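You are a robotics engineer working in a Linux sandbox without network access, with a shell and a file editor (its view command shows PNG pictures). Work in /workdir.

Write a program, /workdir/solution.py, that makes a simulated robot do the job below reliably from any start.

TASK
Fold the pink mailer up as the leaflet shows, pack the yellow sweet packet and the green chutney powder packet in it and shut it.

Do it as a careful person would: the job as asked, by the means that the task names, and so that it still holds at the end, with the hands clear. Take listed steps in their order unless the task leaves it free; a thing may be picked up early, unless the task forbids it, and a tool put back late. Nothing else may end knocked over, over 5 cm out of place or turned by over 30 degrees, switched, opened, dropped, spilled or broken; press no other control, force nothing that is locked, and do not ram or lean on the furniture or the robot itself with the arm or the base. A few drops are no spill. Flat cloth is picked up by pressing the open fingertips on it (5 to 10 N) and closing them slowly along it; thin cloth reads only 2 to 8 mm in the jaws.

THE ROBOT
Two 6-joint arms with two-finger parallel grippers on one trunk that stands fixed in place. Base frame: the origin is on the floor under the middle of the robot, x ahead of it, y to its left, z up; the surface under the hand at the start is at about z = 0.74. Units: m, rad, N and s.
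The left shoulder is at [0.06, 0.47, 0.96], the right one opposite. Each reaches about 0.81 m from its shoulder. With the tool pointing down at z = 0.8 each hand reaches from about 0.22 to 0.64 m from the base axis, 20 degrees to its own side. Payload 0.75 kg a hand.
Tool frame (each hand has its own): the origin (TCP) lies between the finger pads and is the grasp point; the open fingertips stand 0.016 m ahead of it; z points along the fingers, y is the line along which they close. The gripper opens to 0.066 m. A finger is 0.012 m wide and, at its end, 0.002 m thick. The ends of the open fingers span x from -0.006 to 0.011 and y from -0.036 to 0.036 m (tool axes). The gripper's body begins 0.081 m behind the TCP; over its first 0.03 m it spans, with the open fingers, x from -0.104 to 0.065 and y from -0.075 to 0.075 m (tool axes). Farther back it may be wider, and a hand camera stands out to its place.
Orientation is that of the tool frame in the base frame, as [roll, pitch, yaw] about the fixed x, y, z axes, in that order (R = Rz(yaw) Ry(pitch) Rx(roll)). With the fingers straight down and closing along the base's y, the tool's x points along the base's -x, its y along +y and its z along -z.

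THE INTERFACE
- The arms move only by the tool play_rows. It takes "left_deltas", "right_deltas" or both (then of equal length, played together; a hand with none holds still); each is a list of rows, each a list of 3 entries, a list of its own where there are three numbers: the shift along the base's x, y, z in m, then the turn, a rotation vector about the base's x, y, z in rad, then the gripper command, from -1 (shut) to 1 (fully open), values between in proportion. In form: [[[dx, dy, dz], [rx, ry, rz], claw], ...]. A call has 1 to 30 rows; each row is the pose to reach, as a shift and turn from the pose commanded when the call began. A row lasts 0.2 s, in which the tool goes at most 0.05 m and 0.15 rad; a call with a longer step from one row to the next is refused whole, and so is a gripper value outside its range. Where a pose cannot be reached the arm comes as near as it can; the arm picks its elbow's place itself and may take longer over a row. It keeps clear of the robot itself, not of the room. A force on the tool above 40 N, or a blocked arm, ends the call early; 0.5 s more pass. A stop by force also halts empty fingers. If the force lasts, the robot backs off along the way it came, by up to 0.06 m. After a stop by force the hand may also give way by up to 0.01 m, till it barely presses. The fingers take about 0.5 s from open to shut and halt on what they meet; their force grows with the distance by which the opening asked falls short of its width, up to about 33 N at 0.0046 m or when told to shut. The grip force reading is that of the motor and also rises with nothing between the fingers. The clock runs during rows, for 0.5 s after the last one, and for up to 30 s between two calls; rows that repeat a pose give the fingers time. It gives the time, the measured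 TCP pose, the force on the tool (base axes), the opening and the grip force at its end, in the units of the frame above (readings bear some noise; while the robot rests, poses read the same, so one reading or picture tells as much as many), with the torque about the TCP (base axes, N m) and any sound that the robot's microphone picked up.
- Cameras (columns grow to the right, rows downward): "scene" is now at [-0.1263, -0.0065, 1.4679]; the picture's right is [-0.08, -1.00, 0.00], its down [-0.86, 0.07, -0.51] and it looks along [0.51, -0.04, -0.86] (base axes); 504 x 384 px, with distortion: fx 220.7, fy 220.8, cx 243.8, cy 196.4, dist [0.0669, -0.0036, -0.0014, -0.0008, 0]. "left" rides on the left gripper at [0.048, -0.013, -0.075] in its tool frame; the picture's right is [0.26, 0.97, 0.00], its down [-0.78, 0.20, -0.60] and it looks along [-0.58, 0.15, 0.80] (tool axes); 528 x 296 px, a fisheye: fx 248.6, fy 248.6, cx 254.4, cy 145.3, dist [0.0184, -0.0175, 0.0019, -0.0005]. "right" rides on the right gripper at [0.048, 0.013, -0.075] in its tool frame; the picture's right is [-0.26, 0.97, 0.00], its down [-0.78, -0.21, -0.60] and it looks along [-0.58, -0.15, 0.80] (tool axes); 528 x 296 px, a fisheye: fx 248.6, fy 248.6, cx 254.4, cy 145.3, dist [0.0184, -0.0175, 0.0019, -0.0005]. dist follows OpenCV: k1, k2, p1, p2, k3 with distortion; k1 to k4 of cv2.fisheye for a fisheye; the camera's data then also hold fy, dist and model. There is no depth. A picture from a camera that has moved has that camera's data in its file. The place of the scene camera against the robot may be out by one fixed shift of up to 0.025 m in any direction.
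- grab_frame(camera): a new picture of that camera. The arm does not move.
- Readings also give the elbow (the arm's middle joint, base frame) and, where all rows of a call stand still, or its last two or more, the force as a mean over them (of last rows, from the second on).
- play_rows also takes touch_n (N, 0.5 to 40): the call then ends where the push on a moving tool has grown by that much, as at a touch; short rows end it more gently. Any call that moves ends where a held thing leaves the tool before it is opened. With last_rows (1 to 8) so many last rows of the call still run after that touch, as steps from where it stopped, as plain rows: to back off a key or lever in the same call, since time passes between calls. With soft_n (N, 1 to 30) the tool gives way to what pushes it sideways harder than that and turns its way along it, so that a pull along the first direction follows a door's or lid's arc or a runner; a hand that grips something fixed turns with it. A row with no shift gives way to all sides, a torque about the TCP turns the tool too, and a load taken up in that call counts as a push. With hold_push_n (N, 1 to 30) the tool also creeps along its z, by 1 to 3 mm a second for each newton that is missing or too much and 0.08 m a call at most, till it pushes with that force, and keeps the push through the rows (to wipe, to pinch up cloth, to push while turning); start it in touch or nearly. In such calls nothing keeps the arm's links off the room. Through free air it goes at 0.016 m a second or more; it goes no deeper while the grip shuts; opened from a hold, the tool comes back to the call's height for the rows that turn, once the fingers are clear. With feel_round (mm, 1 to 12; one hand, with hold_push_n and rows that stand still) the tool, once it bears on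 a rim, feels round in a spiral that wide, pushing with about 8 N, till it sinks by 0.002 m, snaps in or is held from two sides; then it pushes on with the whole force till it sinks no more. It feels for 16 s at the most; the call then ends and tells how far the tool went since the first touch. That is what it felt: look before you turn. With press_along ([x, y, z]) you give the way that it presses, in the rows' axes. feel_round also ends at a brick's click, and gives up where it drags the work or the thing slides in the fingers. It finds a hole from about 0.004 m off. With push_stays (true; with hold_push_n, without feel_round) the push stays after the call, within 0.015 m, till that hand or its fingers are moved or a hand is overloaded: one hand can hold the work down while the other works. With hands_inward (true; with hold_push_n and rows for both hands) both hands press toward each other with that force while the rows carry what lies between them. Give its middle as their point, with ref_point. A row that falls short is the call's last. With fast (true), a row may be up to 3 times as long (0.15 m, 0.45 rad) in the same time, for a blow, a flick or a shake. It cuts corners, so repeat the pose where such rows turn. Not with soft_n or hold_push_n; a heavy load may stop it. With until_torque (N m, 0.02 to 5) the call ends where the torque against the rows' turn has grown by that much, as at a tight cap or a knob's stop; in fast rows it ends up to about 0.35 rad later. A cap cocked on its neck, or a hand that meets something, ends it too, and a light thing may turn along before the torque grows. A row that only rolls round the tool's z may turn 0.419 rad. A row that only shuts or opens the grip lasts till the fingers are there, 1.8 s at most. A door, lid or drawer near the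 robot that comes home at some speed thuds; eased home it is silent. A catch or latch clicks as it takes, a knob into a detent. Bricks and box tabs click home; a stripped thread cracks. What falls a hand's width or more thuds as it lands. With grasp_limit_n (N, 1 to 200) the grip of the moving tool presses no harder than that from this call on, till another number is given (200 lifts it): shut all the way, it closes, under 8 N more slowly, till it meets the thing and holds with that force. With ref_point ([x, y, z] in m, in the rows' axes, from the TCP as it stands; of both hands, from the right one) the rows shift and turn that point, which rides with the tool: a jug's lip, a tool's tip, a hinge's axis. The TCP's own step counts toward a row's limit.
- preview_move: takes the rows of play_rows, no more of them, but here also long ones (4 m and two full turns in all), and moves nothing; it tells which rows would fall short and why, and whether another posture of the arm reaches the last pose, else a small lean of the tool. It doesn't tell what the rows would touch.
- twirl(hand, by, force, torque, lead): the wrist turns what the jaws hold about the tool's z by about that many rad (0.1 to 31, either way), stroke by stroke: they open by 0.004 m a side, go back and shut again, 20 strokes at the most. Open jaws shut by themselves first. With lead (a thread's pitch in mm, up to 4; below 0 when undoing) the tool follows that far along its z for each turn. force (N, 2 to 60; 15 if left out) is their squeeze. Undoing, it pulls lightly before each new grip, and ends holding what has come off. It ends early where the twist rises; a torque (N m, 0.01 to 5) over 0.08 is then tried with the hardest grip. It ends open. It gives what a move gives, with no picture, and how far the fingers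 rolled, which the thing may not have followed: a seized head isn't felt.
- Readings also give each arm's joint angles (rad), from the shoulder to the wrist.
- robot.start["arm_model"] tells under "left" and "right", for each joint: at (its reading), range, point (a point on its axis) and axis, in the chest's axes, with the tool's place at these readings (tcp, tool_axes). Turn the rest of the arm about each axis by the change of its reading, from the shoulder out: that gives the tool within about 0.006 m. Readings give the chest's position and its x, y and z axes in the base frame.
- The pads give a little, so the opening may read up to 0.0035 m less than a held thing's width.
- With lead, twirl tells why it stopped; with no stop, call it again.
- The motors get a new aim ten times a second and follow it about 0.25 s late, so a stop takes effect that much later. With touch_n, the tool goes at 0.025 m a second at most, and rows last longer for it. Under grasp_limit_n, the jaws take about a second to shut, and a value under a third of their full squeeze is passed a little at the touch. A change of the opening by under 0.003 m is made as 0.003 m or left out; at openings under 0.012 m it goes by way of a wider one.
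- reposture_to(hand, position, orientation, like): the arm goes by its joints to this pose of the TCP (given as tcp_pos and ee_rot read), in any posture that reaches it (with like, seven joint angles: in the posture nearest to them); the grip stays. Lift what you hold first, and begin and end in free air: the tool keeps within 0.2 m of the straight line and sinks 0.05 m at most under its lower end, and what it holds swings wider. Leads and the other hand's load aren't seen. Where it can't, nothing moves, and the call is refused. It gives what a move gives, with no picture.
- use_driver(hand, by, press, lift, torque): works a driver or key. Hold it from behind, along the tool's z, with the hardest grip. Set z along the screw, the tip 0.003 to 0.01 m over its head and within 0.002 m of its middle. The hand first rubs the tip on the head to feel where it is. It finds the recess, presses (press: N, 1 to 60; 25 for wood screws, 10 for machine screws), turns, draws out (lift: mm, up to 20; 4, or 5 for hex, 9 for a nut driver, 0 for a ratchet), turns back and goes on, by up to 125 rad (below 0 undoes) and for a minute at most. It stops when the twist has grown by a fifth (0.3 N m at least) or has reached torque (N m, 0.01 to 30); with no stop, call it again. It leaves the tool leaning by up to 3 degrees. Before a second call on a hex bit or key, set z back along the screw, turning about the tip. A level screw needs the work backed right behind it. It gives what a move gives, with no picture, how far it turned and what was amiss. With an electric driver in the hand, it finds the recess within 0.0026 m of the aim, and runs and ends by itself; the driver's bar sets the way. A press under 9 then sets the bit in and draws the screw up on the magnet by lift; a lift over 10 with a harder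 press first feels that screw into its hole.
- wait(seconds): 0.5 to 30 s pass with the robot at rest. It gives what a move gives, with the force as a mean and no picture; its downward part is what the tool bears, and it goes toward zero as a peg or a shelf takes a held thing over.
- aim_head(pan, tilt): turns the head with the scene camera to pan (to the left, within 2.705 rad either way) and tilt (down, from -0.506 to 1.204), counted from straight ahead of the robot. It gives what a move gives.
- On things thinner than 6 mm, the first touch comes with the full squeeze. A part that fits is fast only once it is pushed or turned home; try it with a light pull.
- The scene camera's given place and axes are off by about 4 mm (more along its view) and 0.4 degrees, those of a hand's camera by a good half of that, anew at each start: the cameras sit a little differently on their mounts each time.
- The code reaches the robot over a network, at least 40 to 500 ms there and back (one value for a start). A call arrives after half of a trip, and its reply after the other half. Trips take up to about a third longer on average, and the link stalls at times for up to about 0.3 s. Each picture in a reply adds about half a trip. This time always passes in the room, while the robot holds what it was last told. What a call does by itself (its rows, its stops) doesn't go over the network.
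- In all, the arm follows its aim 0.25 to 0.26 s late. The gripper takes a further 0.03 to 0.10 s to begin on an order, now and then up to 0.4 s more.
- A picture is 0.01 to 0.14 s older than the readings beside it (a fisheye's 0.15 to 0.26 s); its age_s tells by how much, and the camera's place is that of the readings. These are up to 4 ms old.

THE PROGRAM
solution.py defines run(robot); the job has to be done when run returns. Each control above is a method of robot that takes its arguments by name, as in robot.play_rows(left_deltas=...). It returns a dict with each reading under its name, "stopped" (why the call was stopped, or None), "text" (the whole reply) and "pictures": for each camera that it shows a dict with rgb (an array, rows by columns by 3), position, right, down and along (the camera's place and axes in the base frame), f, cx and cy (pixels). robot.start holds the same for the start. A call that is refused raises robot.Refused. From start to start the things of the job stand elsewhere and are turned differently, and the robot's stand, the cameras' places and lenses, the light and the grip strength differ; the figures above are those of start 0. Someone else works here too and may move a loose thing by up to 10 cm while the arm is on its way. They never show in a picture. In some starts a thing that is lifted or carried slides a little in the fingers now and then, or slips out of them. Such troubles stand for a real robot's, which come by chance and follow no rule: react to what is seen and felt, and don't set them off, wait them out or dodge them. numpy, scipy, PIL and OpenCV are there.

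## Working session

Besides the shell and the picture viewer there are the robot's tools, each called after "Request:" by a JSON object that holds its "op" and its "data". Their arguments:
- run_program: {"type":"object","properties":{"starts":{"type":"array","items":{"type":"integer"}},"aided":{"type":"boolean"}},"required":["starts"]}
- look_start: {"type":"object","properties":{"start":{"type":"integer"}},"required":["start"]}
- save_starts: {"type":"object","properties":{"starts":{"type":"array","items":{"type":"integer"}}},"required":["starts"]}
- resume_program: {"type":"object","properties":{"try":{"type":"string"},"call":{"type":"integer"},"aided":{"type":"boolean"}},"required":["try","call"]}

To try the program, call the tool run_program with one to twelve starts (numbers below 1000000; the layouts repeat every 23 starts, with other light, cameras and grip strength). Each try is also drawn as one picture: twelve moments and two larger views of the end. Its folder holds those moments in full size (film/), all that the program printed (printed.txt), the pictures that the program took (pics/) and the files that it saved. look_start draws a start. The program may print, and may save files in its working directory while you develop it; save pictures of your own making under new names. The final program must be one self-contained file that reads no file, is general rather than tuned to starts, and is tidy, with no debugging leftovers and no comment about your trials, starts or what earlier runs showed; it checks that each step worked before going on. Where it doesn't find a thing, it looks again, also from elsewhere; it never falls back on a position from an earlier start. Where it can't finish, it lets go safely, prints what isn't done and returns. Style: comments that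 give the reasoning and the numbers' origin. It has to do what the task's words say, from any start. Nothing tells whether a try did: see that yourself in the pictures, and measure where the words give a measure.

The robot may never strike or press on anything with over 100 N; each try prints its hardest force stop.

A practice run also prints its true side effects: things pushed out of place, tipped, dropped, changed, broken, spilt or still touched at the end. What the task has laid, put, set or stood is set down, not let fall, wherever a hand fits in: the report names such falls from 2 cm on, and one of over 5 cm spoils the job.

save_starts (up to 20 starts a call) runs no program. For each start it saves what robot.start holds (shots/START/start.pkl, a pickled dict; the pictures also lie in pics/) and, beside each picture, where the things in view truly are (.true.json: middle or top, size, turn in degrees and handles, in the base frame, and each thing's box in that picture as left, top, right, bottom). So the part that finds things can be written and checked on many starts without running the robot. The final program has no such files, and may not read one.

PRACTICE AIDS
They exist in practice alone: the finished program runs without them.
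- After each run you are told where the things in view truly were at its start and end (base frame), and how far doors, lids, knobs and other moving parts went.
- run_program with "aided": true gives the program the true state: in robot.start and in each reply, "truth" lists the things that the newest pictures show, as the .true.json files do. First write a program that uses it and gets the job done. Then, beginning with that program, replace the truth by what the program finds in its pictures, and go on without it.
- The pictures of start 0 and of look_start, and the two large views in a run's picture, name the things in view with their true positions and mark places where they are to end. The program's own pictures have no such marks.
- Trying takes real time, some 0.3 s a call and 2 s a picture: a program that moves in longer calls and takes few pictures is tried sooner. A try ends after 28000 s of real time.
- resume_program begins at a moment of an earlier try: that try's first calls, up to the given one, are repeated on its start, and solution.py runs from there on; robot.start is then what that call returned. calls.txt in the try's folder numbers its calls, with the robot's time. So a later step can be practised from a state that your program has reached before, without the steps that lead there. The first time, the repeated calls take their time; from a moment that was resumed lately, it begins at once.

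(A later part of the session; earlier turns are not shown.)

```bash
cd /workdir && cat src/h_packets.py src/z_dev.py
```

```text
# ------------------------------------------------------------------------------------ the packets

GRIP = 5  # N: carries a packet and leaves no dent
GRIP_HEIGHT = 4.5  # of the fingertips above a packet's foot
BOX_SLANT = (0, -15)  # in the box the wrist leans toward the robot, to keep its camera off the upright lid
CARRY_HEIGHT = 100  # clears the 65 mm walls even with a packet that has slid or tipped in the jaws
LANE_V = 29  # a packet's middle in the box: as far out as the fingers' taper allows
PLATFORM = grid(range(120, 181, 20), range(-500, 501, 10), 93).reshape(-1, 3)  # the robot's, over the table's edge
# The fingers' roots, their rail and the cameras, as lowest and highest corners in the tool's axes.
GRIPPER_BLOCKS = np.array([[(-29, -57, -81), (29, 57, -40)], [(-25, -75, -200), (20, 75, -81)],
                           [(-114, -25, -200), (0, 25, -97)], [(0, -25, -200), (64, 25, -74)]])


def over(place, slant, height, gap):
    """A goal for jaws astride a packet at a place; `slant` is the wrist's lean across and along the packet."""
    R = turn(UP, place[2]) @ lean(1, *slant, 180)
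    return tip([*place[:2], height + OPEN / 2 * abs(R[2, 1])], R, gap)


def clearance(goals, points):
    """How far the gripper stays from some points on its way through goals."""
    local = np.vstack([goal.pose.inverse()(points) for goal in goals])
    return min(np.maximum(low - local, local - high).max(axis=1).min() for low, high in GRIPPER_BLOCKS)


def ease(job, s, goals):
    """How well an arm can follow goals in the world frame, and how well it avoids the card; below 0 it cannot."""
    arm = job.arms[s]
    jump = abs(np.diff([arm.joints(goal.pose) for goal in goals], axis=0)).max()
    card = np.vstack([points for points, _ in card_faces(job.place, job.angles)])
    return (min(0.3, 2 - jump, (clearance(goals, PLATFORM) - 5) / 50, *[arm.room(goal.pose) for goal in goals]),
            min(0, (clearance(goals, card) - 5) / 50))


def hover(place, slant):
    """From here the hand's camera sees the whole of a packet."""
    return over([*on_table(place)(25 * U)[:2], place[2]], slant, 75, OPEN)


def pick(job, s, place, slant):
    """Grip a packet that was seen at a place, after a close look; returns where the jaws took it."""
    packet = job.packets[s]
    job.fly({s: [over(place, slant, 115, OPEN), hover(place, slant)]})
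    job.wait(0.5)
    seen, shown = job.eyes.view(s).find_packet(packet)
    require(shown > 0.7, f"the {packet.colour} packet has gone")
    change = seen - place
    change[2] = (change[2] + 90) % 180 - 90
    require(norm(change) < 25, f"the {packet.colour} packet has moved")
    place = place + change
    job.move({s: [over(place, slant, packet.height + 8, OPEN)]}, rest=2)
    # A last look at the half of the top that the camera still sees: someone may have moved it meanwhile.
    view = job.eyes.view(s)
    top = grid(np.linspace(-0.4, 0, 9) * packet.length, np.linspace(-0.4, 0.4, 9) * packet.width, packet.height)
    covered = sample(grow(view.masks[packet.colour], 4), view.project(on_table(place)(top)))
    require(covered.mean() > 0.8, f"the {packet.colour} packet has moved")
    job.move({s: [over(place, slant, GRIP_HEIGHT, OPEN)]}, step=12)
    job.move({s: [over(place, slant, GRIP_HEIGHT, 0)]}, rest=6, grasp_limit_n=GRIP)
    require_held(job, s)
    return place


def require_held(job, s):
    packet = job.packets[s]
    require(abs(job.arms[s].width - packet.width) < 8, f"the {packet.colour} packet is not in the jaws")


def let_go(job, s, gap):
    require(job.fingertip(s)[2] < 14, f"the {job.packets[s].colour} packet has not come down")
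    job.arms[s].gap = job.arms[s].width
    job.move({s: [job.here(s, gap=gap)._replace(rows=2)]}, rest=3)
    job.move({s: [job.here(s, 35 * UP)]}, step=15, rest=0, grasp_limit_n=200)


def park(job, s):
    """Carry a packet, just above the table, to its corner beside the leaflet."""
    def route(start, end, slant):
        corner = np.array([start[0], s * max(s * start[1], s * end[1]), start[2]])  # round the mailer, not over it
        return [over(place, slant, 18, 0) for place in (start, *np.linspace(corner, end, 7))]

    def merit(start, end, slant):
        reach, room = ease(job, s, [hover(start, slant), over(start, slant, 4, 0), *route(start, end, slant)])
        return reach > 0, reach + room - np.abs(slant) @ [0.012, 0.002]

    job.frame = Pose()
    seen, spot = job.seen_at[s], job.parking[s]
    slants = [(across, along) for across in (0, -8, 8) for along in (0, -12, 12, -24, 24, -36)]
    plans = [(seen + [0, 0, half], spot + [0, 0, end], slant) for slant in slants for half in (0, 180)
             for end in range(-360, 361, 180) if abs(seen[2] + half - end) <= 180]
    start, end, slant = max(plans, key=lambda plan: merit(*plan))
    require(merit(start, end, slant)[0], f"the {job.packets[s].colour} packet is out of reach")
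    job.move({s: route(pick(job, s, start, slant), end, slant)}, step=20)
    require_held(job, s)
    job.move({s: [over(end, slant, 4, 0)]}, step=6)
    let_go(job, s, OPEN)
    job.seen_at[s] = spot
    job.fly({s: [over(end, slant, 130, OPEN)]})
    job.set_place(job.place)
    job.fly({s: [lookout(s)]})


def put_down(job, s):
    """Set down a packet that a setback has left in the jaws; beside the box, if it is over it."""
    u, v, w = job.fingertip(s)
    if job.boxed and abs(u) < 130 and s * v < 200:
        up = (CARRY_HEIGHT + 15 - w) * UP
        job.move({s: [job.here(s, up), job.here(s, up + (s * 220 - v) * V - (u + 25) * U)]}, step=15)
    job.move({s: [job.here(s, (6 - job.fingertip(s)[2]) * UP)]}, step=12)
    let_go(job, s, OPEN)


def outline(job, s):
    """A packet's corners in the world frame."""
    packet = job.packets[s]
    return on_table(job.seen_at[s])(rim(rectangle(-1, 1, -1, 1), 9) * [packet.length / 2, packet.width / 2, 0])


def clear_way(job):
    """Park the packets that lie where the card or the hands will pass."""
    for s in job.packets:
        xs, ys, _ = outline(job, s).T
        if xs.min() < WORK_X + 140 or (s * (ys - job.work_y)).min() < 165:
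            park(job, s)


def seat_in_jaws(job, s):
    """How far toward the lid a held packet sits from the jaws' middle; the hand's camera sees its near end."""
    packet, view = job.packets[s], job.eyes.view(s)
    us = np.arange(-90, -10)
    top = job.frame(job.fingertip(s) + grid(us, np.arange(-12, 13, 3), packet.height - GRIP_HEIGHT))
    ends = us[sample(view.masks[packet.colour], view.project(top)).argmax(axis=0)]
    return np.median(ends) + packet.length / 2


def fetch(job, s):
    """Pick a packet up and carry it round the lid's wing and over the side wall, as low as it can go."""
    def merit(place):
        reach, room = ease(job, s, [hover(place, BOX_SLANT), over(place, BOX_SLANT, GRIP_HEIGHT, 0)])
        return reach > 0.05 and room == 0, cos(place[2])

    def best_grip():
        return max((job.seen_at[s] + [0, 0, half] for half in (0, 180)), key=merit)

    if not merit(best_grip())[0]:
        park(job, s)
    job.frame = Pose()
    job.move({s: [over(pick(job, s, best_grip(), BOX_SLANT), BOX_SLANT, 35, 0)]}, step=15)
    require_held(job, s)
    job.set_place(job.place)
    u, v, _ = job.fingertip(s)
    # The hand turns where its cameras, 117 mm from its axis, clear the wing.
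    job.fly({s: [job.here(s, s * max(0, 265 - s * v) * V),
                 *[over([at, s * 265, 0], BOX_SLANT, 35, 0) for at in (np.clip(u, -25, 160), -25)]]})
    require_held(job, s)
    job.look()
    way = (-25, 235, 40), (-25, 165, CARRY_HEIGHT), (0, LANE_V, CARRY_HEIGHT)
    job.move({s: [over([u, s * v, 0], BOX_SLANT, w, 0) for u, v, w in way]})


def lay_in(job, s):
    """Lower the held packet midway between the front and back walls, and leave it close to the back one."""
    require_held(job, s)
    packet, seat = job.packets[s], seat_in_jaws(job, s)
    require(abs(seat) < 15, f"the {packet.colour} packet has slid in the jaws")
    way = (4, job.fingertip(s)[2] - 4), (4, 12), (11, 10), (11, CARD + GRIP_HEIGHT - 0.5)  # the arm trails by 4
    job.move({s: [over([u - seat, s * LANE_V, 0], BOX_SLANT, w, 0) for u, w in way]}, step=12)
    let_go(job, s, packet.width + 4)
    job.move({s: [over([-3, s * LANE_V, 0], BOX_SLANT, 75, packet.width + 4)]}, step=20, rest=0)


def stowed(job, s):
    """Whether a packet leaves room for the flap, and for the other packet if that is still to come.

    The hand looks from right above it: from anywhere else the walls hide much of it.
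    """
    packet = job.packets[s]
    job.move({s: [over([-3, s * LANE_V, 0], BOX_SLANT, 110, OPEN)]}, step=20)
    job.wait(0.5)
    place, shown = job.look(s)[0].find_packet(packet)
    require(shown > 0.7, f"the {packet.colour} packet does not lie flat in the box")
    job.seen_at[s] = place
    us, vs, _ = job.frame.inverse()(outline(job, s)).T
    return in_box(job, s) and us.min() > 2 * CARD - WALL_U and (len(job.packets) == 1 or (s * vs).min() > -8)


def in_box(job, s):
    return (abs(job.frame.inverse()(outline(job, s)).mean(axis=0)[:2]) < [WALL_U, SIDE_V]).all()


def grip_in_box(job, s):
    """Lift a packet that lies in the box, but not where it should."""
    u, v, _ = job.frame.inverse()(outline(job, s)).mean(axis=0)
    place, gap = [u, v, (job.seen_at[s][2] - job.place[2] + 90) % 180 - 90], job.packets[s].width + 8
    require(abs(u) < 20 and abs(v) + gap / 2 < 78 and abs(place[2]) < 25, "the fingers do not fit round the packet")
    job.move({s: [over(place, BOX_SLANT, 85, gap), over(place, BOX_SLANT, CARD + GRIP_HEIGHT, gap)]}, step=10)
    job.move({s: [over(place, BOX_SLANT, CARD + GRIP_HEIGHT, 0)]}, rest=6, grasp_limit_n=GRIP)
    job.move({s: [over([0, s * LANE_V, 0], BOX_SLANT, 16, 0)]}, step=6)


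def pack(job, s):
    """Lay a packet in its half of the box."""
    keep_in_reach(job)
    beside = over([-15, s * 150, 0], BOX_SLANT, 120, OPEN)
    if in_box(job, s):  # it has slipped out of the jaws there
        job.move({s: [beside]}, rest=0)
    else:
        fetch(job, s)
        lay_in(job, s)
    if not stowed(job, s):
        grip_in_box(job, s)
        lay_in(job, s)
        require(stowed(job, s), f"the {job.packets[s].colour} packet does not lie in its place")
    job.move({s: [beside]}, rest=0)
    job.inspect({})
    del job.packets[s]


# ======== DEV HOOKS
import sys, pickle, time, traceback
LOGF=open('log.txt','w'); JOB=[None]; GAUGE=[None]; CK={}; WAS={}
ab=lambda n:''.join(w[0] for w in n.split())
def log(*a): print(*a,file=LOGF,flush=True)
def fm(x,n=0): return '('+','.join(f'{v:.{n}f}' for v in x).replace('-0,','0,').replace('-0)','0)')+')'
def where():
    f=sys._getframe(2); out=[]
    while f and len(out)<2:
        if f.f_code.co_name not in('move','fly','run','wrapped','attempt','roll','steer') and not f.f_code.co_name.startswith('d_'): out.append(f'{f.f_code.co_name}:{f.f_lineno-f.f_code.co_firstlineno}')
        f=f.f_back
    return out[0]
class Spy:
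    def __init__(s,robot,n=0): s.robot=robot; s.n=n; s.T={}; s.live={}; s.start=robot.start; s.Refused=robot.Refused; s.take(robot.start)
    def take(s,r):
        if r.get('truth'): s.live={t['name'].replace('pink mailer ','').replace('lid wing','wing').replace('tuck ',''):t for t in r['truth']}; s.T.update(s.live)
        if 'left_tcp_pos' in r: s.r=r
        odd=[l for l in r['text'].split('\n') if not l.startswith(('t:','left_','right_','chest','head','left joints','right joints','stops so'))]
        if odd and 'left_tcp_pos' in r and s.n: log('  >>',' | '.join(odd)[:300])
        return r
    def __getattr__(s,name):
        def call(**k): r=getattr(s.robot,name)(**k); s.n+=1; return s.take(r)
        return call
    def angles(s): return {k:t['now'] for k,t in s.T.items() if 'now' in t}
    def rawplace(s):
        m=s.T['pink mailer']; yaw=(m['yaw']+270)%360-180
        ax=[angle_of(*t['axis'][:2]) for k,t in s.live.items() if 'axis' in t and ab(k) in('low','row','fw','bw')]
        if ax: yaw+=np.mean([(a-yaw+45)%90-45 for a in ax])
        return np.r_[np.array(m['centre'][:2])*1000,yaw]
    def mapped(s,p):
        P=(GAUGE[0] or Pose())@on_table(p); return np.r_[P.p[:2],angle_of(*P.R[:2,0])]
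    def place(s): return s.mapped(s.rawplace())
    def packet(s,c):
        t=[t for k,t in s.T.items() if k.startswith(c)][0]; return s.mapped([*np.array(t['centre'][:2])*1000,t['yaw']]),t['centre'][2]*1000-740,t.get('tilt')
def truth_text(job):
    r=job.robot
    if not r.T: return ''
    now={ab(k):round(a) for k,a in r.angles().items()}|{'M':fm(r.place())}
    for c in('yellow','green'):
        try: p,z,tl=r.packet(c); now[c[0].upper()]=fm([*p,z,tl or 0])
        except IndexError: pass
    if r.T['pink mailer'].get('tilt'): now['tilt']=r.T['pink mailer']['tilt']
    o=' '.join(f'{k}={a}' for k,a in now.items() if a!=WAS.get(k,0)); WAS.update(now); return o
def state(job,sides):
    o=''
    for s in sides:
        a=job.arms[s]; e=job.frame.R.T@(a.pose(a.read)([0,0,16])-a.pose(a.aim)([0,0,16])); f=job.robot.r[HAND[s]+'_force']
        o+=f' {HAND[s][0].upper()}{fm(job.fingertip(s))} e{fm(e)} F{norm(np.array(f)):.0f} g{a.width:.0f}'
    return o
def hook(cls,name):
    def deco(f):
        old=getattr(cls,name)
        def wrapped(self,*a,**k): return f(old,self,*a,**k)
        setattr(cls,name,wrapped)
    return deco
@hook(Hands,'play')
def d_play(old,job,rows,**k):
    try: return old(job,rows,**k)
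    finally: log(f'{job.robot.n} {where()}{state(job,[s for s in SIDES if s in rows or job.arms[s].force.any()])}',truth_text(job))
@hook(Hands,'wait')
def d_wait(old,job,t):
    old(job,t); o=truth_text(job)
    if t>1 or o: log(f'{job.robot.n} wait {t}',o)
SHOT=[]
@hook(Eyes,'view')
def d_view(old,eyes,s=0):
    v=old(eyes,s); r=eyes.robot; job=JOB[0]
    SHOT.append(dict(n=r.n,s=s,at=where(),pic={**v.picture,'rgb':cv2.imencode('.png',v.picture['rgb'])[1]},pose=(v.pose.R,v.pose.p),place=job.place,angles=dict(job.angles),step=CK.get('step'),
        q={k:a.read for k,a in job.arms.items()},true=r.T and (r.place(),r.angles(),list(r.live)),raw=r.T and r.rawplace(),packets=r.T and {c:r.packet(c) for c in('yellow','green')}))
    with open('views.pkl','ab') as f: pickle.dump(SHOT.pop(),f)
    return v
@hook(Job,'look')
def d_look(old,job,*a,**k):
    t0=time.process_time(); views=old(job,*a,**k); r=job.robot; F=card_faces(job.place,job.angles); A=r.angles()
    log(f'{r.n} LOOK {fm(job.place,1)}',*(['err'+fm(job.place-r.place(),1)] if r.T else []),' '.join(f'{ab(n)}{v:.0f}'+(f'/{A[n]:.0f}' if n in A and abs(A[n]-v)>3 else '') for n,v in job.angles.items()),
        'mis',*['%d/%d'%v.misfit(F) for v in views],f'{time.process_time()-t0:.1f}s',truth_text(job)); return views
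@hook(Eyes,'calibrate')
def d_cal(old,eyes,place):
    t0=time.process_time(); p=old(eyes,place); r=eyes.robot; res=[]
    for seen in eyes.sightings:
        m=eyes.camera(seen.s,seen.joints,seen.reported,eyes.unknowns()[seen.s]); t=on_table(eyes.places[seen.place])@seen.from_blank; res.append(norm(seen.weights@np.r_[m.p-t.p,to_rotvec(m.R@t.R.T)]))
    if r.T: GAUGE[0]=on_table(p)@on_table(r.rawplace()).inverse()
    log('CAL',fm(p,1),r.T and 'gauge'+fm(p-r.rawplace(),1),'res',fm(res),'head',fm(eyes.head_error[:3]),*[fm(a.errors[:6]*1000)+fm(a.errors[6:9]) for a in eyes.arms.values()],f'{time.process_time()-t0:.1f}s'); return p
def freeze(x):
    if isinstance(x,Pose): return {'__pose':(x.R,x.p)}
    if isinstance(x,(Sighting,Packet)): return {'__nt':type(x).__name__,'v':[freeze(v) for v in x]}
    if isinstance(x,(Arm,Eyes,Job)): return {'__obj':type(x).__name__,'v':{k:freeze(v) for k,v in x.__dict__.items() if k!='robot' and not(k=='arms' and isinstance(x,Eyes))}}
    if isinstance(x,dict): return {k:freeze(v) for k,v in x.items()}
    if isinstance(x,list): return [freeze(v) for v in x]
    return x
def thaw(x):
    if isinstance(x,dict):
        if '__pose' in x: return Pose(*x['__pose'])
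        if '__nt' in x: return globals()[x['__nt']](*thaw(x['v']))
        if '__obj' in x: o=object.__new__(globals()[x['__obj']]); o.__dict__.update(thaw(x['v'])); return o
        return {k:thaw(v) for k,v in x.items()}
    if isinstance(x,list): return [thaw(v) for v in x]
    return x
def run(robot):
    if GRAFT:
        d,first,n=GRAFT; found=pickle.load(open(f'/workdir/runs/{d}/ck.pkl','rb'))[first]
        spy=Spy(robot,n); spy.T={**found['T'],**spy.T}; job=thaw(found['job']); job.robot=job.eyes.robot=spy; job.eyes.arms=job.arms; GAUGE[0]=thaw(found['gauge']); JOB[0]=job
        job.note(robot.start); job.take_bearings(SIDES); job.anchor(); job.relax(); job.inspect({})
    elif RESUME and robot.start['t']>10:
        import glob
        for d in RESUME:
            for f in glob.glob(f'/workdir/runs/{d}*/ck.pkl'):
                for k,c in pickle.load(open(f,'rb')).items():
                    if k!='step' and norm(np.array(c['pos'])-(robot.start['left_tcp_pos']+robot.start['right_tcp_pos']))<0.0004 and abs(c['t']-robot.start['t'])<20: first,found=k,c
        spy=Spy(robot,found['n']); spy.T={**found['T'],**spy.T}; job=thaw(found['job']); job.robot=job.eyes.robot=spy; job.eyes.arms=job.arms; GAUGE[0]=thaw(found['gauge']); job.note(robot.start)
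    else: first=0; spy=Spy(robot); job=Job(spy)
    JOB[0]=job
    for k,(name,step,*a) in enumerate(STEPS):
        if k<first: continue
        CK[k]=dict(n=spy.n,t=spy.r['t'],pos=spy.r['left_tcp_pos']+spy.r['right_tcp_pos'],job=freeze(job),gauge=freeze(GAUGE[0]),T=dict(spy.T)); CK['step']=k; pickle.dump(CK,open('ck.pkl','wb'))
        log(f"== {k} {name} @{spy.n} t={spy.r['t']:.0f}")
        if k>LAST: return print('paused at',k,spy.n)
        try: DO(job,name,step,a)
        except Setback as e: log('FAILED',e); return print('FAILED',k,name,e)
        except Exception: log(traceback.format_exc()); return print(traceback.format_exc()[-500:])
        A=spy.angles(); bad=[(n,A[n]) for n,lo in NEED.get(name,{}).items() if A and A[n]<lo]
        if bad: log('BAD',bad); return print('BAD',k,name,bad)
    log('DONE'); print('done',{ab(n):round(a) for n,a in spy.angles().items()})
NEED={'lift the lid':{'back wall':25},'fold the front wall':{'front wall':70},'fold the back wall':{'back wall':70},'fold the left ears':{'left front ear':65,'left back ear':65},'fold the right ears':{'right front ear':65,'right back ear':65},
 'raise the right side':{'right outer wall':30},'raise the left side':{'left outer wall':30},'roll the sides in':{'left inner wall':75,'right inner wall':75}}
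def DO(job,name,step,a): require(attempt(job,name,step,a),'gave up')
_seat=seat_in_jaws
def seat_in_jaws(job,s):
    o=_seat(job,s); log('SEAT',o); return o
_stowed=stowed
def stowed(job,s):
    o=_stowed(job,s); log('STOWED',o,fm(job.seen_at[s],1)); return o
import builtins
def print(*a,**k):
    builtins.print(*a,**k)
    if 'file' not in k: builtins.print('PRINT',*a,file=LOGF,flush=True)
RESUME=None; LAST=99; GRAFT=None
```

```bash
cd /workdir && cat src/j_lid.py src/g_setup.py && diff -r /tmp/src_074 src; cat dev/at.py
```

```text
# ------------------------------------------------------------------------------------ the lid

def require_pinched(job, what):
    """Card reads 2 mm in the jaws."""
    require(min(arm.width for arm in job.arms.values()) > 0.9, f"the jaws have missed {what}")


def bend_flap(job):
    """Pinch the flap of the upright lid from both sides and roll it forward.

    It is not overbent: its spring against the front wall is what will keep the lid shut.
    """
    def pinching(s, angle, gap, v=59, press=0, rows=1):
        point = panel("flap", 90, 0, angle)([FLAP_U + 35, s * v, CARD / 2])
        return tip(point, turn(V, -angle) @ lean(s, 90, 0, -90), gap, force=-press * UP, rows=rows)

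    keep_in_reach(job)
    start = job.angle("flap")
    job.fly({s: [tip([20, s * 170, 170], lean(s, 50, 0, -20), 40), pinching(s, start, 40, 150)] for s in SIDES})
    job.move({s: [pinching(s, start, 40)] for s in SIDES}, step=15)
    job.move({s: [pinching(s, start, 0, rows=2)] for s in SIDES}, rest=3)
    require_pinched(job, "the flap")
    job.move({s: [pinching(s, angle, 0, press=3) for angle in np.linspace(start, 103, 8)] for s in SIDES}, step=8)
    job.wait(8)
    job.move({s: [pinching(s, 90, 0, press=3), pinching(s, 75, 0, press=3), pinching(s, 62, 0),
                  pinching(s, 62, 24, rows=2), pinching(s, 62, 24, 150)] for s in SIDES}, step=15)
    job.inspect({"flap": 55})
    require(job.angle("flap") > 35, "the flap has not stayed bent")


# How each hand pinches its wing: tilt, distance from the lid's hinge and from the wing's crease.
# The two differ so that the grippers pass each other when the wings are folded in.
WING_PINCH = {1: (28, 73, 42), -1: (29, 45, 33)}


def on_wing(s, angle, gap, lid=0, off=0, press=0, rows=1):
    tilt, along, radius = WING_PINCH[s]
    R = turn(V, -lid) @ turn(UP, s * angle) @ lean(s, tilt, 0, 90)
    point = panel(sided(s, "wing"), 90, lid, angle)([LID_U + along, s * (WING_V + radius), CARD / 2])
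    return tip(point - off * R[:, 2], R, gap, force=-press * UP, rows=rows)


def enter_wings(job):
    """Pinch both wings, fold them in and, still holding them, tip the lid till they are between the side walls."""
    start, tipped = {s: job.angle("wing", s) for s in SIDES}, job.angle("lid")
    gap = 40 if max(start.values()) < 70 else 16  # a wing that is already in stands close to the side wall
    job.fly({s: [tip([20, s * 200, 170], lean(s, 50), gap), on_wing(s, start[s], gap, tipped, 65)] for s in SIDES})
    job.move({s: [on_wing(s, start[s], gap, tipped)] for s in SIDES}, step=15)
    job.move({s: [on_wing(s, start[s], 0, tipped, rows=2)] for s in SIDES}, rest=3)
    require_pinched(job, "a wing")
    job.set_place([WORK_X + 2, job.work_y, 0])  # the pinch also pulls the box back into place
    job.move({s: [on_wing(s, angle, 0) for angle in np.linspace(start[s], 93, 8)] for s in SIDES}, step=8)
    job.angles.update({"left wing": 54, "right wing": 54})  # where they would spring back to
    job.move({s: [on_wing(s, 93, 0, lid) for lid in (8, 16, 24, 33, 40)] for s in SIDES}, step=8)


def tuck_flap(job):
    """Change from the wings to lid and flap, one hand at a time, steer the flap behind the front wall and press."""
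    s = -1  # the hand that is deeper in the box lets go first
    flap_tool, lid_tool = lean(s, 16, -24, 90), lean(-s, 48, 15, 90)

    def on_flap(lid, flap, push=0, radius=38, off=0):
        return touch(panel("flap", 90, lid, flap), FLAP_U + radius, 0, flap_tool, push, off)

    def on_lid(lid, push=0, brace=0, off=0):
        """Open jaws astride the hinge: one tip presses the lid, the other keeps the box from sliding back."""
        heel, slope = np.array([WALL_U + 3, 0, 55]), polar(U, 1, 90 + lid)
        hinge = panel("lid", 90, lid)([LID_U, 0, -4.5]) - heel
        span = hinge + slope * (np.sqrt(OPEN**2 - hinge @ hinge + (hinge @ slope)**2) - hinge @ slope)
        R = turn(V, angle_of(-span[0], span[2])) @ lean(-s, 58, 0, 90)
        return tip(heel - off * R[:, 2], R, OPEN, -s, -brace * U - push * sin(lid) * UP)

    def steer(*stages):
        flap = [on_flap(*stage) for stage in stages]
        job.move({s: flap, -s: [on_lid(stage[0], 2.6, goal.force[0]) for stage, goal in zip(stages, flap)]}, step=5)

    job.move({s: [on_wing(s, 89, 0, 40), on_wing(s, 89, 12, 40, rows=3)],
              -s: [on_wing(-s, 89, 0, 40), on_wing(-s, 89, 0, 41, press=1.5)]}, rest=2)
    job.move({s: [on_wing(s, 88, 12, 40, 60), on_wing(s, 60, 12, 25, 85)]}, step=15, rest=0)
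    job.fly({s: [tip([-30, s * 150, 180], lean(s, 25, -15, 60)), on_flap(39, 56, off=30)]})
    job.move({s: [on_flap(39, 56, off=8), on_flap(39, 60, 1)]}, step=10)
    job.move({-s: [on_wing(-s, 89, 10, 41, rows=3)]}, rest=2)
    job.move({-s: [on_wing(-s, 88, 10, 41, 40), on_wing(-s, 55, 12, 30, 70)]}, step=15, rest=0)
    job.fly({-s: [tip([-20, -s * 150, 160], lean(-s, 25, -10, 20)), tip([30, -s * 130, 140], lid_tool, OPEN)]})
    job.angles.update({"lid": 39, "flap": 60, "left wing": 88, "right wing": 88})
    job.look(-s)
    job.fly({-s: [on_lid(39, off=40)]})
    job.move({-s: [on_lid(39, off=1)]}, step=8)
    steer((41, 60, 1), (45, 70, 1.4), (50, 85, 2))
    steer((52, 100, 2.3), (53, 113, 2.5))
    job.settle(*SIDES)
    steer((58, 113, 2.4), (63, 113, 2.4))
    steer((68, 109, 2))
    job.move({s: [on_flap(69, 97, 0, 36, 4), tip([-85, s * 30, 100], flap_tool)],
              -s: [on_lid(70, 3), on_lid(74, 3.5)]}, step=8)
    job.move({-s: [on_lid(80, 4.5), on_lid(86, 5), on_lid(91, 7)]}, step=5)
    job.wait(12)
    job.move({-s: [on_lid(90), on_lid(90, off=50), tip([20, -s * 170, 140], lid_tool, OPEN)]}, rest=0)
    job.inspect({"lid": 90, "flap": 90})


def shut_lid(job):
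    if job.angle("lid") < 42:
        enter_wings(job)
        tuck_flap(job)
    # With its flap outside the front wall, the lid would rest at 70 degrees and the flap at 46.
    require(job.angle("lid") > 81 and job.angle("flap") > 70, "the lid stands ajar")


# ------------------------------------------------------------------------------------ getting ready

TABLE_FRICTION = 0.3
PARKING_X = WORK_X + 200  # the hands work close to the table up to 150 mm beyond the mailer's middle

# Views of the blank for the calibration: the point (u, |v|) looked at, the fingertips' distance from it,
# and the tool's tilt, back and roll. They span the postures in which the hands work.
HIGH_VIEWS = ((10, 150, 150, 35, 5, 90), (60, 140, 130, 15, -5, 160), (150, 130, 130, 15, 0, 20))
LOW_VIEWS = ((20, 170, 110, 55, 10, 70), (170, 110, 110, 50, 0, 0), (-10, 160, 90, 15, 0, 0),
             (0, 200, 90, 0, -8, -100), (130, 130, 80, 10, -10, 100), (-60, 120, 90, 30, 0, 150))


def fit_blank(view, guess):
    return fit([view], lambda place: card_faces(place, {}), guess, [20, 20, 10], (20, 14, 8, 5, 3))[0]


def survey(job):
    """Find the blank and the room on the table, with the arms out of the head's view."""
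    job.step_aside()
    view = job.eyes.view()
    place = fit_blank(view, view.search_card({}))
    against, agreeing = view.misfit(card_faces(place, {}))
    require(against < 0.05 * agreeing, "the flat mailer is not in view")
    job.set_place(place)
    calibrate(job, HIGH_VIEWS)

    view.pose = job.eyes.camera(0, None, reported_pose(view.picture), job.eyes.head_error)
    bare = view.bare_table()
    xs, ys = TOP_CELLS[:, 0, 0], TOP_CELLS[0, :, 1]
    # As near the robot's middle as the table allows: a fingertip has to land beside each side flap.
    job.work_y = np.clip(0, ys[bare[0]].min() + 270, ys[bare[0]].max() - 270)
    job.leaflet_x = xs[0] + 4 * np.percentile(bare[:, abs(ys - job.work_y) < 100].sum(axis=0), 10)
    free = bare & ~sample(view.masks["pink"], view.project(TOP_CELLS))
    room = 4 * cv2.distanceTransform(free.astype(np.uint8), cv2.DIST_L2, 5)[abs(xs - PARKING_X) < 40].min(axis=0)
    for s in SIDES:
        merit = np.minimum(room, 60) - 0.2 * abs(s * (ys - job.work_y) - 280)
        job.parking[s] = np.array([PARKING_X, ys[merit.argmax()], 0])
    found = sorted(((job.locate(packet, view), packet) for packet in PACKETS), key=lambda pair: -pair[0][1])
    for s, (place, packet) in zip(SIDES, found):
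        job.packets[s], job.seen_at[s] = packet, place


def calibrate(job, views):
    """Show the blank to the cameras and solve for the errors of both arms, which are some degrees a joint."""
    good, before = dict.fromkeys(SIDES, 0), fit_blank(job.eyes.view(), job.place)
    job.eyes.forget_unsolved()
    job.frame = on_table([np.clip(job.place[0], 310, 340), job.place[1] / 2, 0])  # within both arms' reach
    for u, v, distance, *posture in views:
        # In the tool's axes, the camera has its best view along (-0.33, 0, 0.94), past the fingertips.
        job.fly({s: [tip([u, s * v, 0] - distance * lean(s, *posture) @ [-0.33, 0, 0.94], lean(s, *posture), OPEN)]
                 for s in SIDES})
        job.wait(0.5)  # the fisheye's picture lags
        for s in SIDES:
            good[s] += job.eyes.sight_blank(s, job.place)
    job.fly({s: [lookout(s)] for s in SIDES})
    require(norm(fit_blank(job.eyes.view(), before) - before) < 5, "the mailer has been moved")
    require(job.eyes.sight_blank(0, job.place) and min(good.values()) > len(views) / 2, "the outline is unclear")
    job.set_place(job.eyes.calibrate(job.place))


def drag(job, goal, R):
    """Slide the blank toward a place with a fingertip on each side flap: they grip it better than the table does."""
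    def spot(s, place, height=2):
        u = np.clip(330 - job.place[0] + s * 140 * sin(job.place[2]), -15, 45)  # off the platform, yet in reach
        return on_table(place)([u, s * 140, height])

    def pulling(s, before, after):
        way = spot(s, after) - spot(s, before)
        return tip(spot(s, after), R(s), force=7 * (TABLE_FRICTION * way / (norm(way) + 1) - UP))

    job.frame = Pose()
    job.fly({s: [tip(spot(s, job.place, height), R(s)) for height in (110, 30)] for s in SIDES})
    job.look()
    job.frame = Pose()
    job.move({s: [tip(spot(s, job.place, 14), R(s))] for s in SIDES}, rest=0)
    job.move({s: [tip(spot(s, job.place), R(s)), pulling(s, job.place, job.place)] for s in SIDES}, step=5)
    # Away from the leaflet first, so that the lid does not swing into it.
    places = [job.place] + [(min(x, goal[0]), y, yaw) for x, y, yaw in np.linspace(job.place, goal, 5)]
    job.move({s: [pulling(s, *stage) for stage in zip(places, places[1:])] for s in SIDES}, step=10)
    for arm in job.arms.values():
        arm.aim = arm.read  # the arms trail; left to catch up, they would flick the card
    job.move({s: job.lift_off(s, 40) for s in SIDES}, rest=0)
    job.set_place(goal)
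    job.inspect({})


def bring(job, x, R):
    """Drag the blank till it faces the robot at x."""
    goal = np.array([x, job.work_y, 0])
    for _ in range(3):
        if (abs(job.place - goal) > [7, 12, 2.5]).any():
            drag(job, goal, R)
    require((abs(job.place - goal) < [12, 20, 5]).all(), "the blank does not follow the fingers")


def square_up(job):
    """Turn the blank to face the robot, 25 mm short of the leaflet, and calibrate finely there."""
    bring(job, min(330, job.leaflet_x - 310), lambda s: lean(s, 15, 8, 25))
    calibrate(job, LOW_VIEWS)


def move_up(job):
    bring(job, WORK_X, lambda s: lean(s, 25, 0, 90))


def slide_box(job):
    """Take the finished box by its side walls and slide it back to the work place."""
    goal = np.array([WORK_X, job.work_y, 0])
    job.fly({s: [astride(s, 125, 30, v=150), astride(s, 85, 30)] for s in SIDES})
    job.move({s: [astride(s, 45, 30), astride(s, 45, 0, rows=3)] for s in SIDES}, step=12, rest=4, grasp_limit_n=GRIP)
    frames = [job.frame.inverse() @ on_table(place) for place in np.linspace(job.place, goal, 5)]
    job.move({s: [job.here(s)._replace(pose=frame @ job.here(s).pose) for frame in frames] for s in SIDES}, step=10)
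    job.set_place(goal)
    job.move({s: [astride(s, 45, 30, rows=3), astride(s, 85, 30), astride(s, 125, 30, v=150)] for s in SIDES},
             step=15, rest=0, grasp_limit_n=200)
    job.inspect({})


def keep_in_reach(job):
    """Each fold shifts the mailer a little; bring it back before that adds up."""
    off = abs(job.place - [WORK_X, job.work_y, 0])
    if job.boxed and (off > [18, 25, 6]).any():
        slide_box(job)
    elif not job.boxed and (off > [11, 20, 4.5]).any():
        move_up(job)


diff -r /tmp/src_074/i_body.py src/i_body.py
213c213,214
<     def under(angle, kink, radius=32, push=0):
---
>     def under(angle, kink, push=0):
>         """The fingertip strokes outward as it lifts, or its friction would buckle the flap."""
215c216
<         return tip(face([0, s * (INNER_V + radius), 0]), lean(s, 61), OPEN, s, push * face.R[:, 2])
---
>         return tip(face([0, s * (INNER_V + 31 + angle / 12), 0]), lean(s, 61), OPEN, s, push * face.R[:, 2])
272,275c273,277
<     roll(job, SIDES, (45, 5, 10, 18, 50, 0, 12), step=25)
<     # The crease at the wall's top has to give most, or the tabs will miss their slots: push close to it.
<     roll(job, SIDES, (52, 8, 15, 19, 50), (70, 10, 15, 17, 50, 0.5), (85, 12, 15, 14, 50, 1), (91, 18, 15, 12, 50, 2))
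<     roll(job, SIDES, (91, 35, 15, 12, 48, 4), (91, 55, 18, 12, 46, 4.2), (91, 72, 25, 12, 44, 4.2))
---
>     roll(job, SIDES, (45, 5, 10, 8, 52, 0, 12), step=25)
>     # The crease at the wall's top has to give most, or the tabs will miss their slots:
>     # push close to it, and stroke away from it so that friction helps.
>     roll(job, SIDES, (52, 8, 15, 7, 52), (70, 10, 15, 7, 50, 0.5), (85, 12, 15, 7, 50, 1.5), (91, 18, 15, 8, 50, 3.5))
>     roll(job, SIDES, (91, 35, 15, 10, 48, 4.8), (91, 55, 18, 12, 46, 4.5), (91, 72, 25, 13, 44, 4.2))
diff -r /tmp/src_074/z_dev.py src/z_dev.py
100c100,104
<     if RESUME and robot.start['t']>10:
---
>     if GRAFT:
>         d,first,n=GRAFT; found=pickle.load(open(f'/workdir/runs/{d}/ck.pkl','rb'))[first]
>         spy=Spy(robot,n); spy.T={**found['T'],**spy.T}; job=thaw(found['job']); job.robot=job.eyes.robot=spy; job.eyes.arms=job.arms; GAUGE[0]=thaw(found['gauge']); JOB[0]=job
>         job.note(robot.start); job.take_bearings(SIDES); job.anchor(); job.relax(); job.inspect({})
>     elif RESUME and robot.start['t']>10:
133c137
< RESUME=None; LAST=99
---
> RESUME=None; LAST=99; GRAFT=None
diff -r /tmp/src_074/zz.py src/zz.py
1,9c1
< LAST=12; RESUME=['071']
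< _rfw=right_front_wall; ONCE=[0]
< def right_front_wall(job,s):
<     if ONCE[0]: return _rfw(job,s)
<     ONCE[0]=1
<     job.move({s: [on_front_wall(s, 72, v=150, off=10), on_front_wall(s, 72, off=4)]}, rest=0)
<     job.move({s: [on_front_wall(s, 82, push=0.5), on_front_wall(s, 90.5, push=1.2)]}, step=5, rest=2)
<     job.move({s: [on_front_wall(s, 80, off=3), on_front_wall(s, 80, v=150, off=10)]}, rest=0)
<     job.angles["front wall"] = 90
---
> LAST=12; GRAFT=('075_start72',11,279); TRIES=2
"""usage: at.py 'glob' 'regex' keys...  -> true values at each log line that matches"""
import sys,glob,re
for f in sorted(glob.glob(f'/workdir/runs/{sys.argv[1]}/log.txt')):
    T={}; o=[]
    for l in open(f):
        for k,v in re.findall(r'(?<= )(\w+)=(\S+)',l): T[k]=v
        if re.search(sys.argv[2],l): o.append('/'.join(T.get(k,'0') for k in sys.argv[3:]))
    if o: print(f.split('/')[-2].replace('_start','.'),'  '.join(o[:12]))
```

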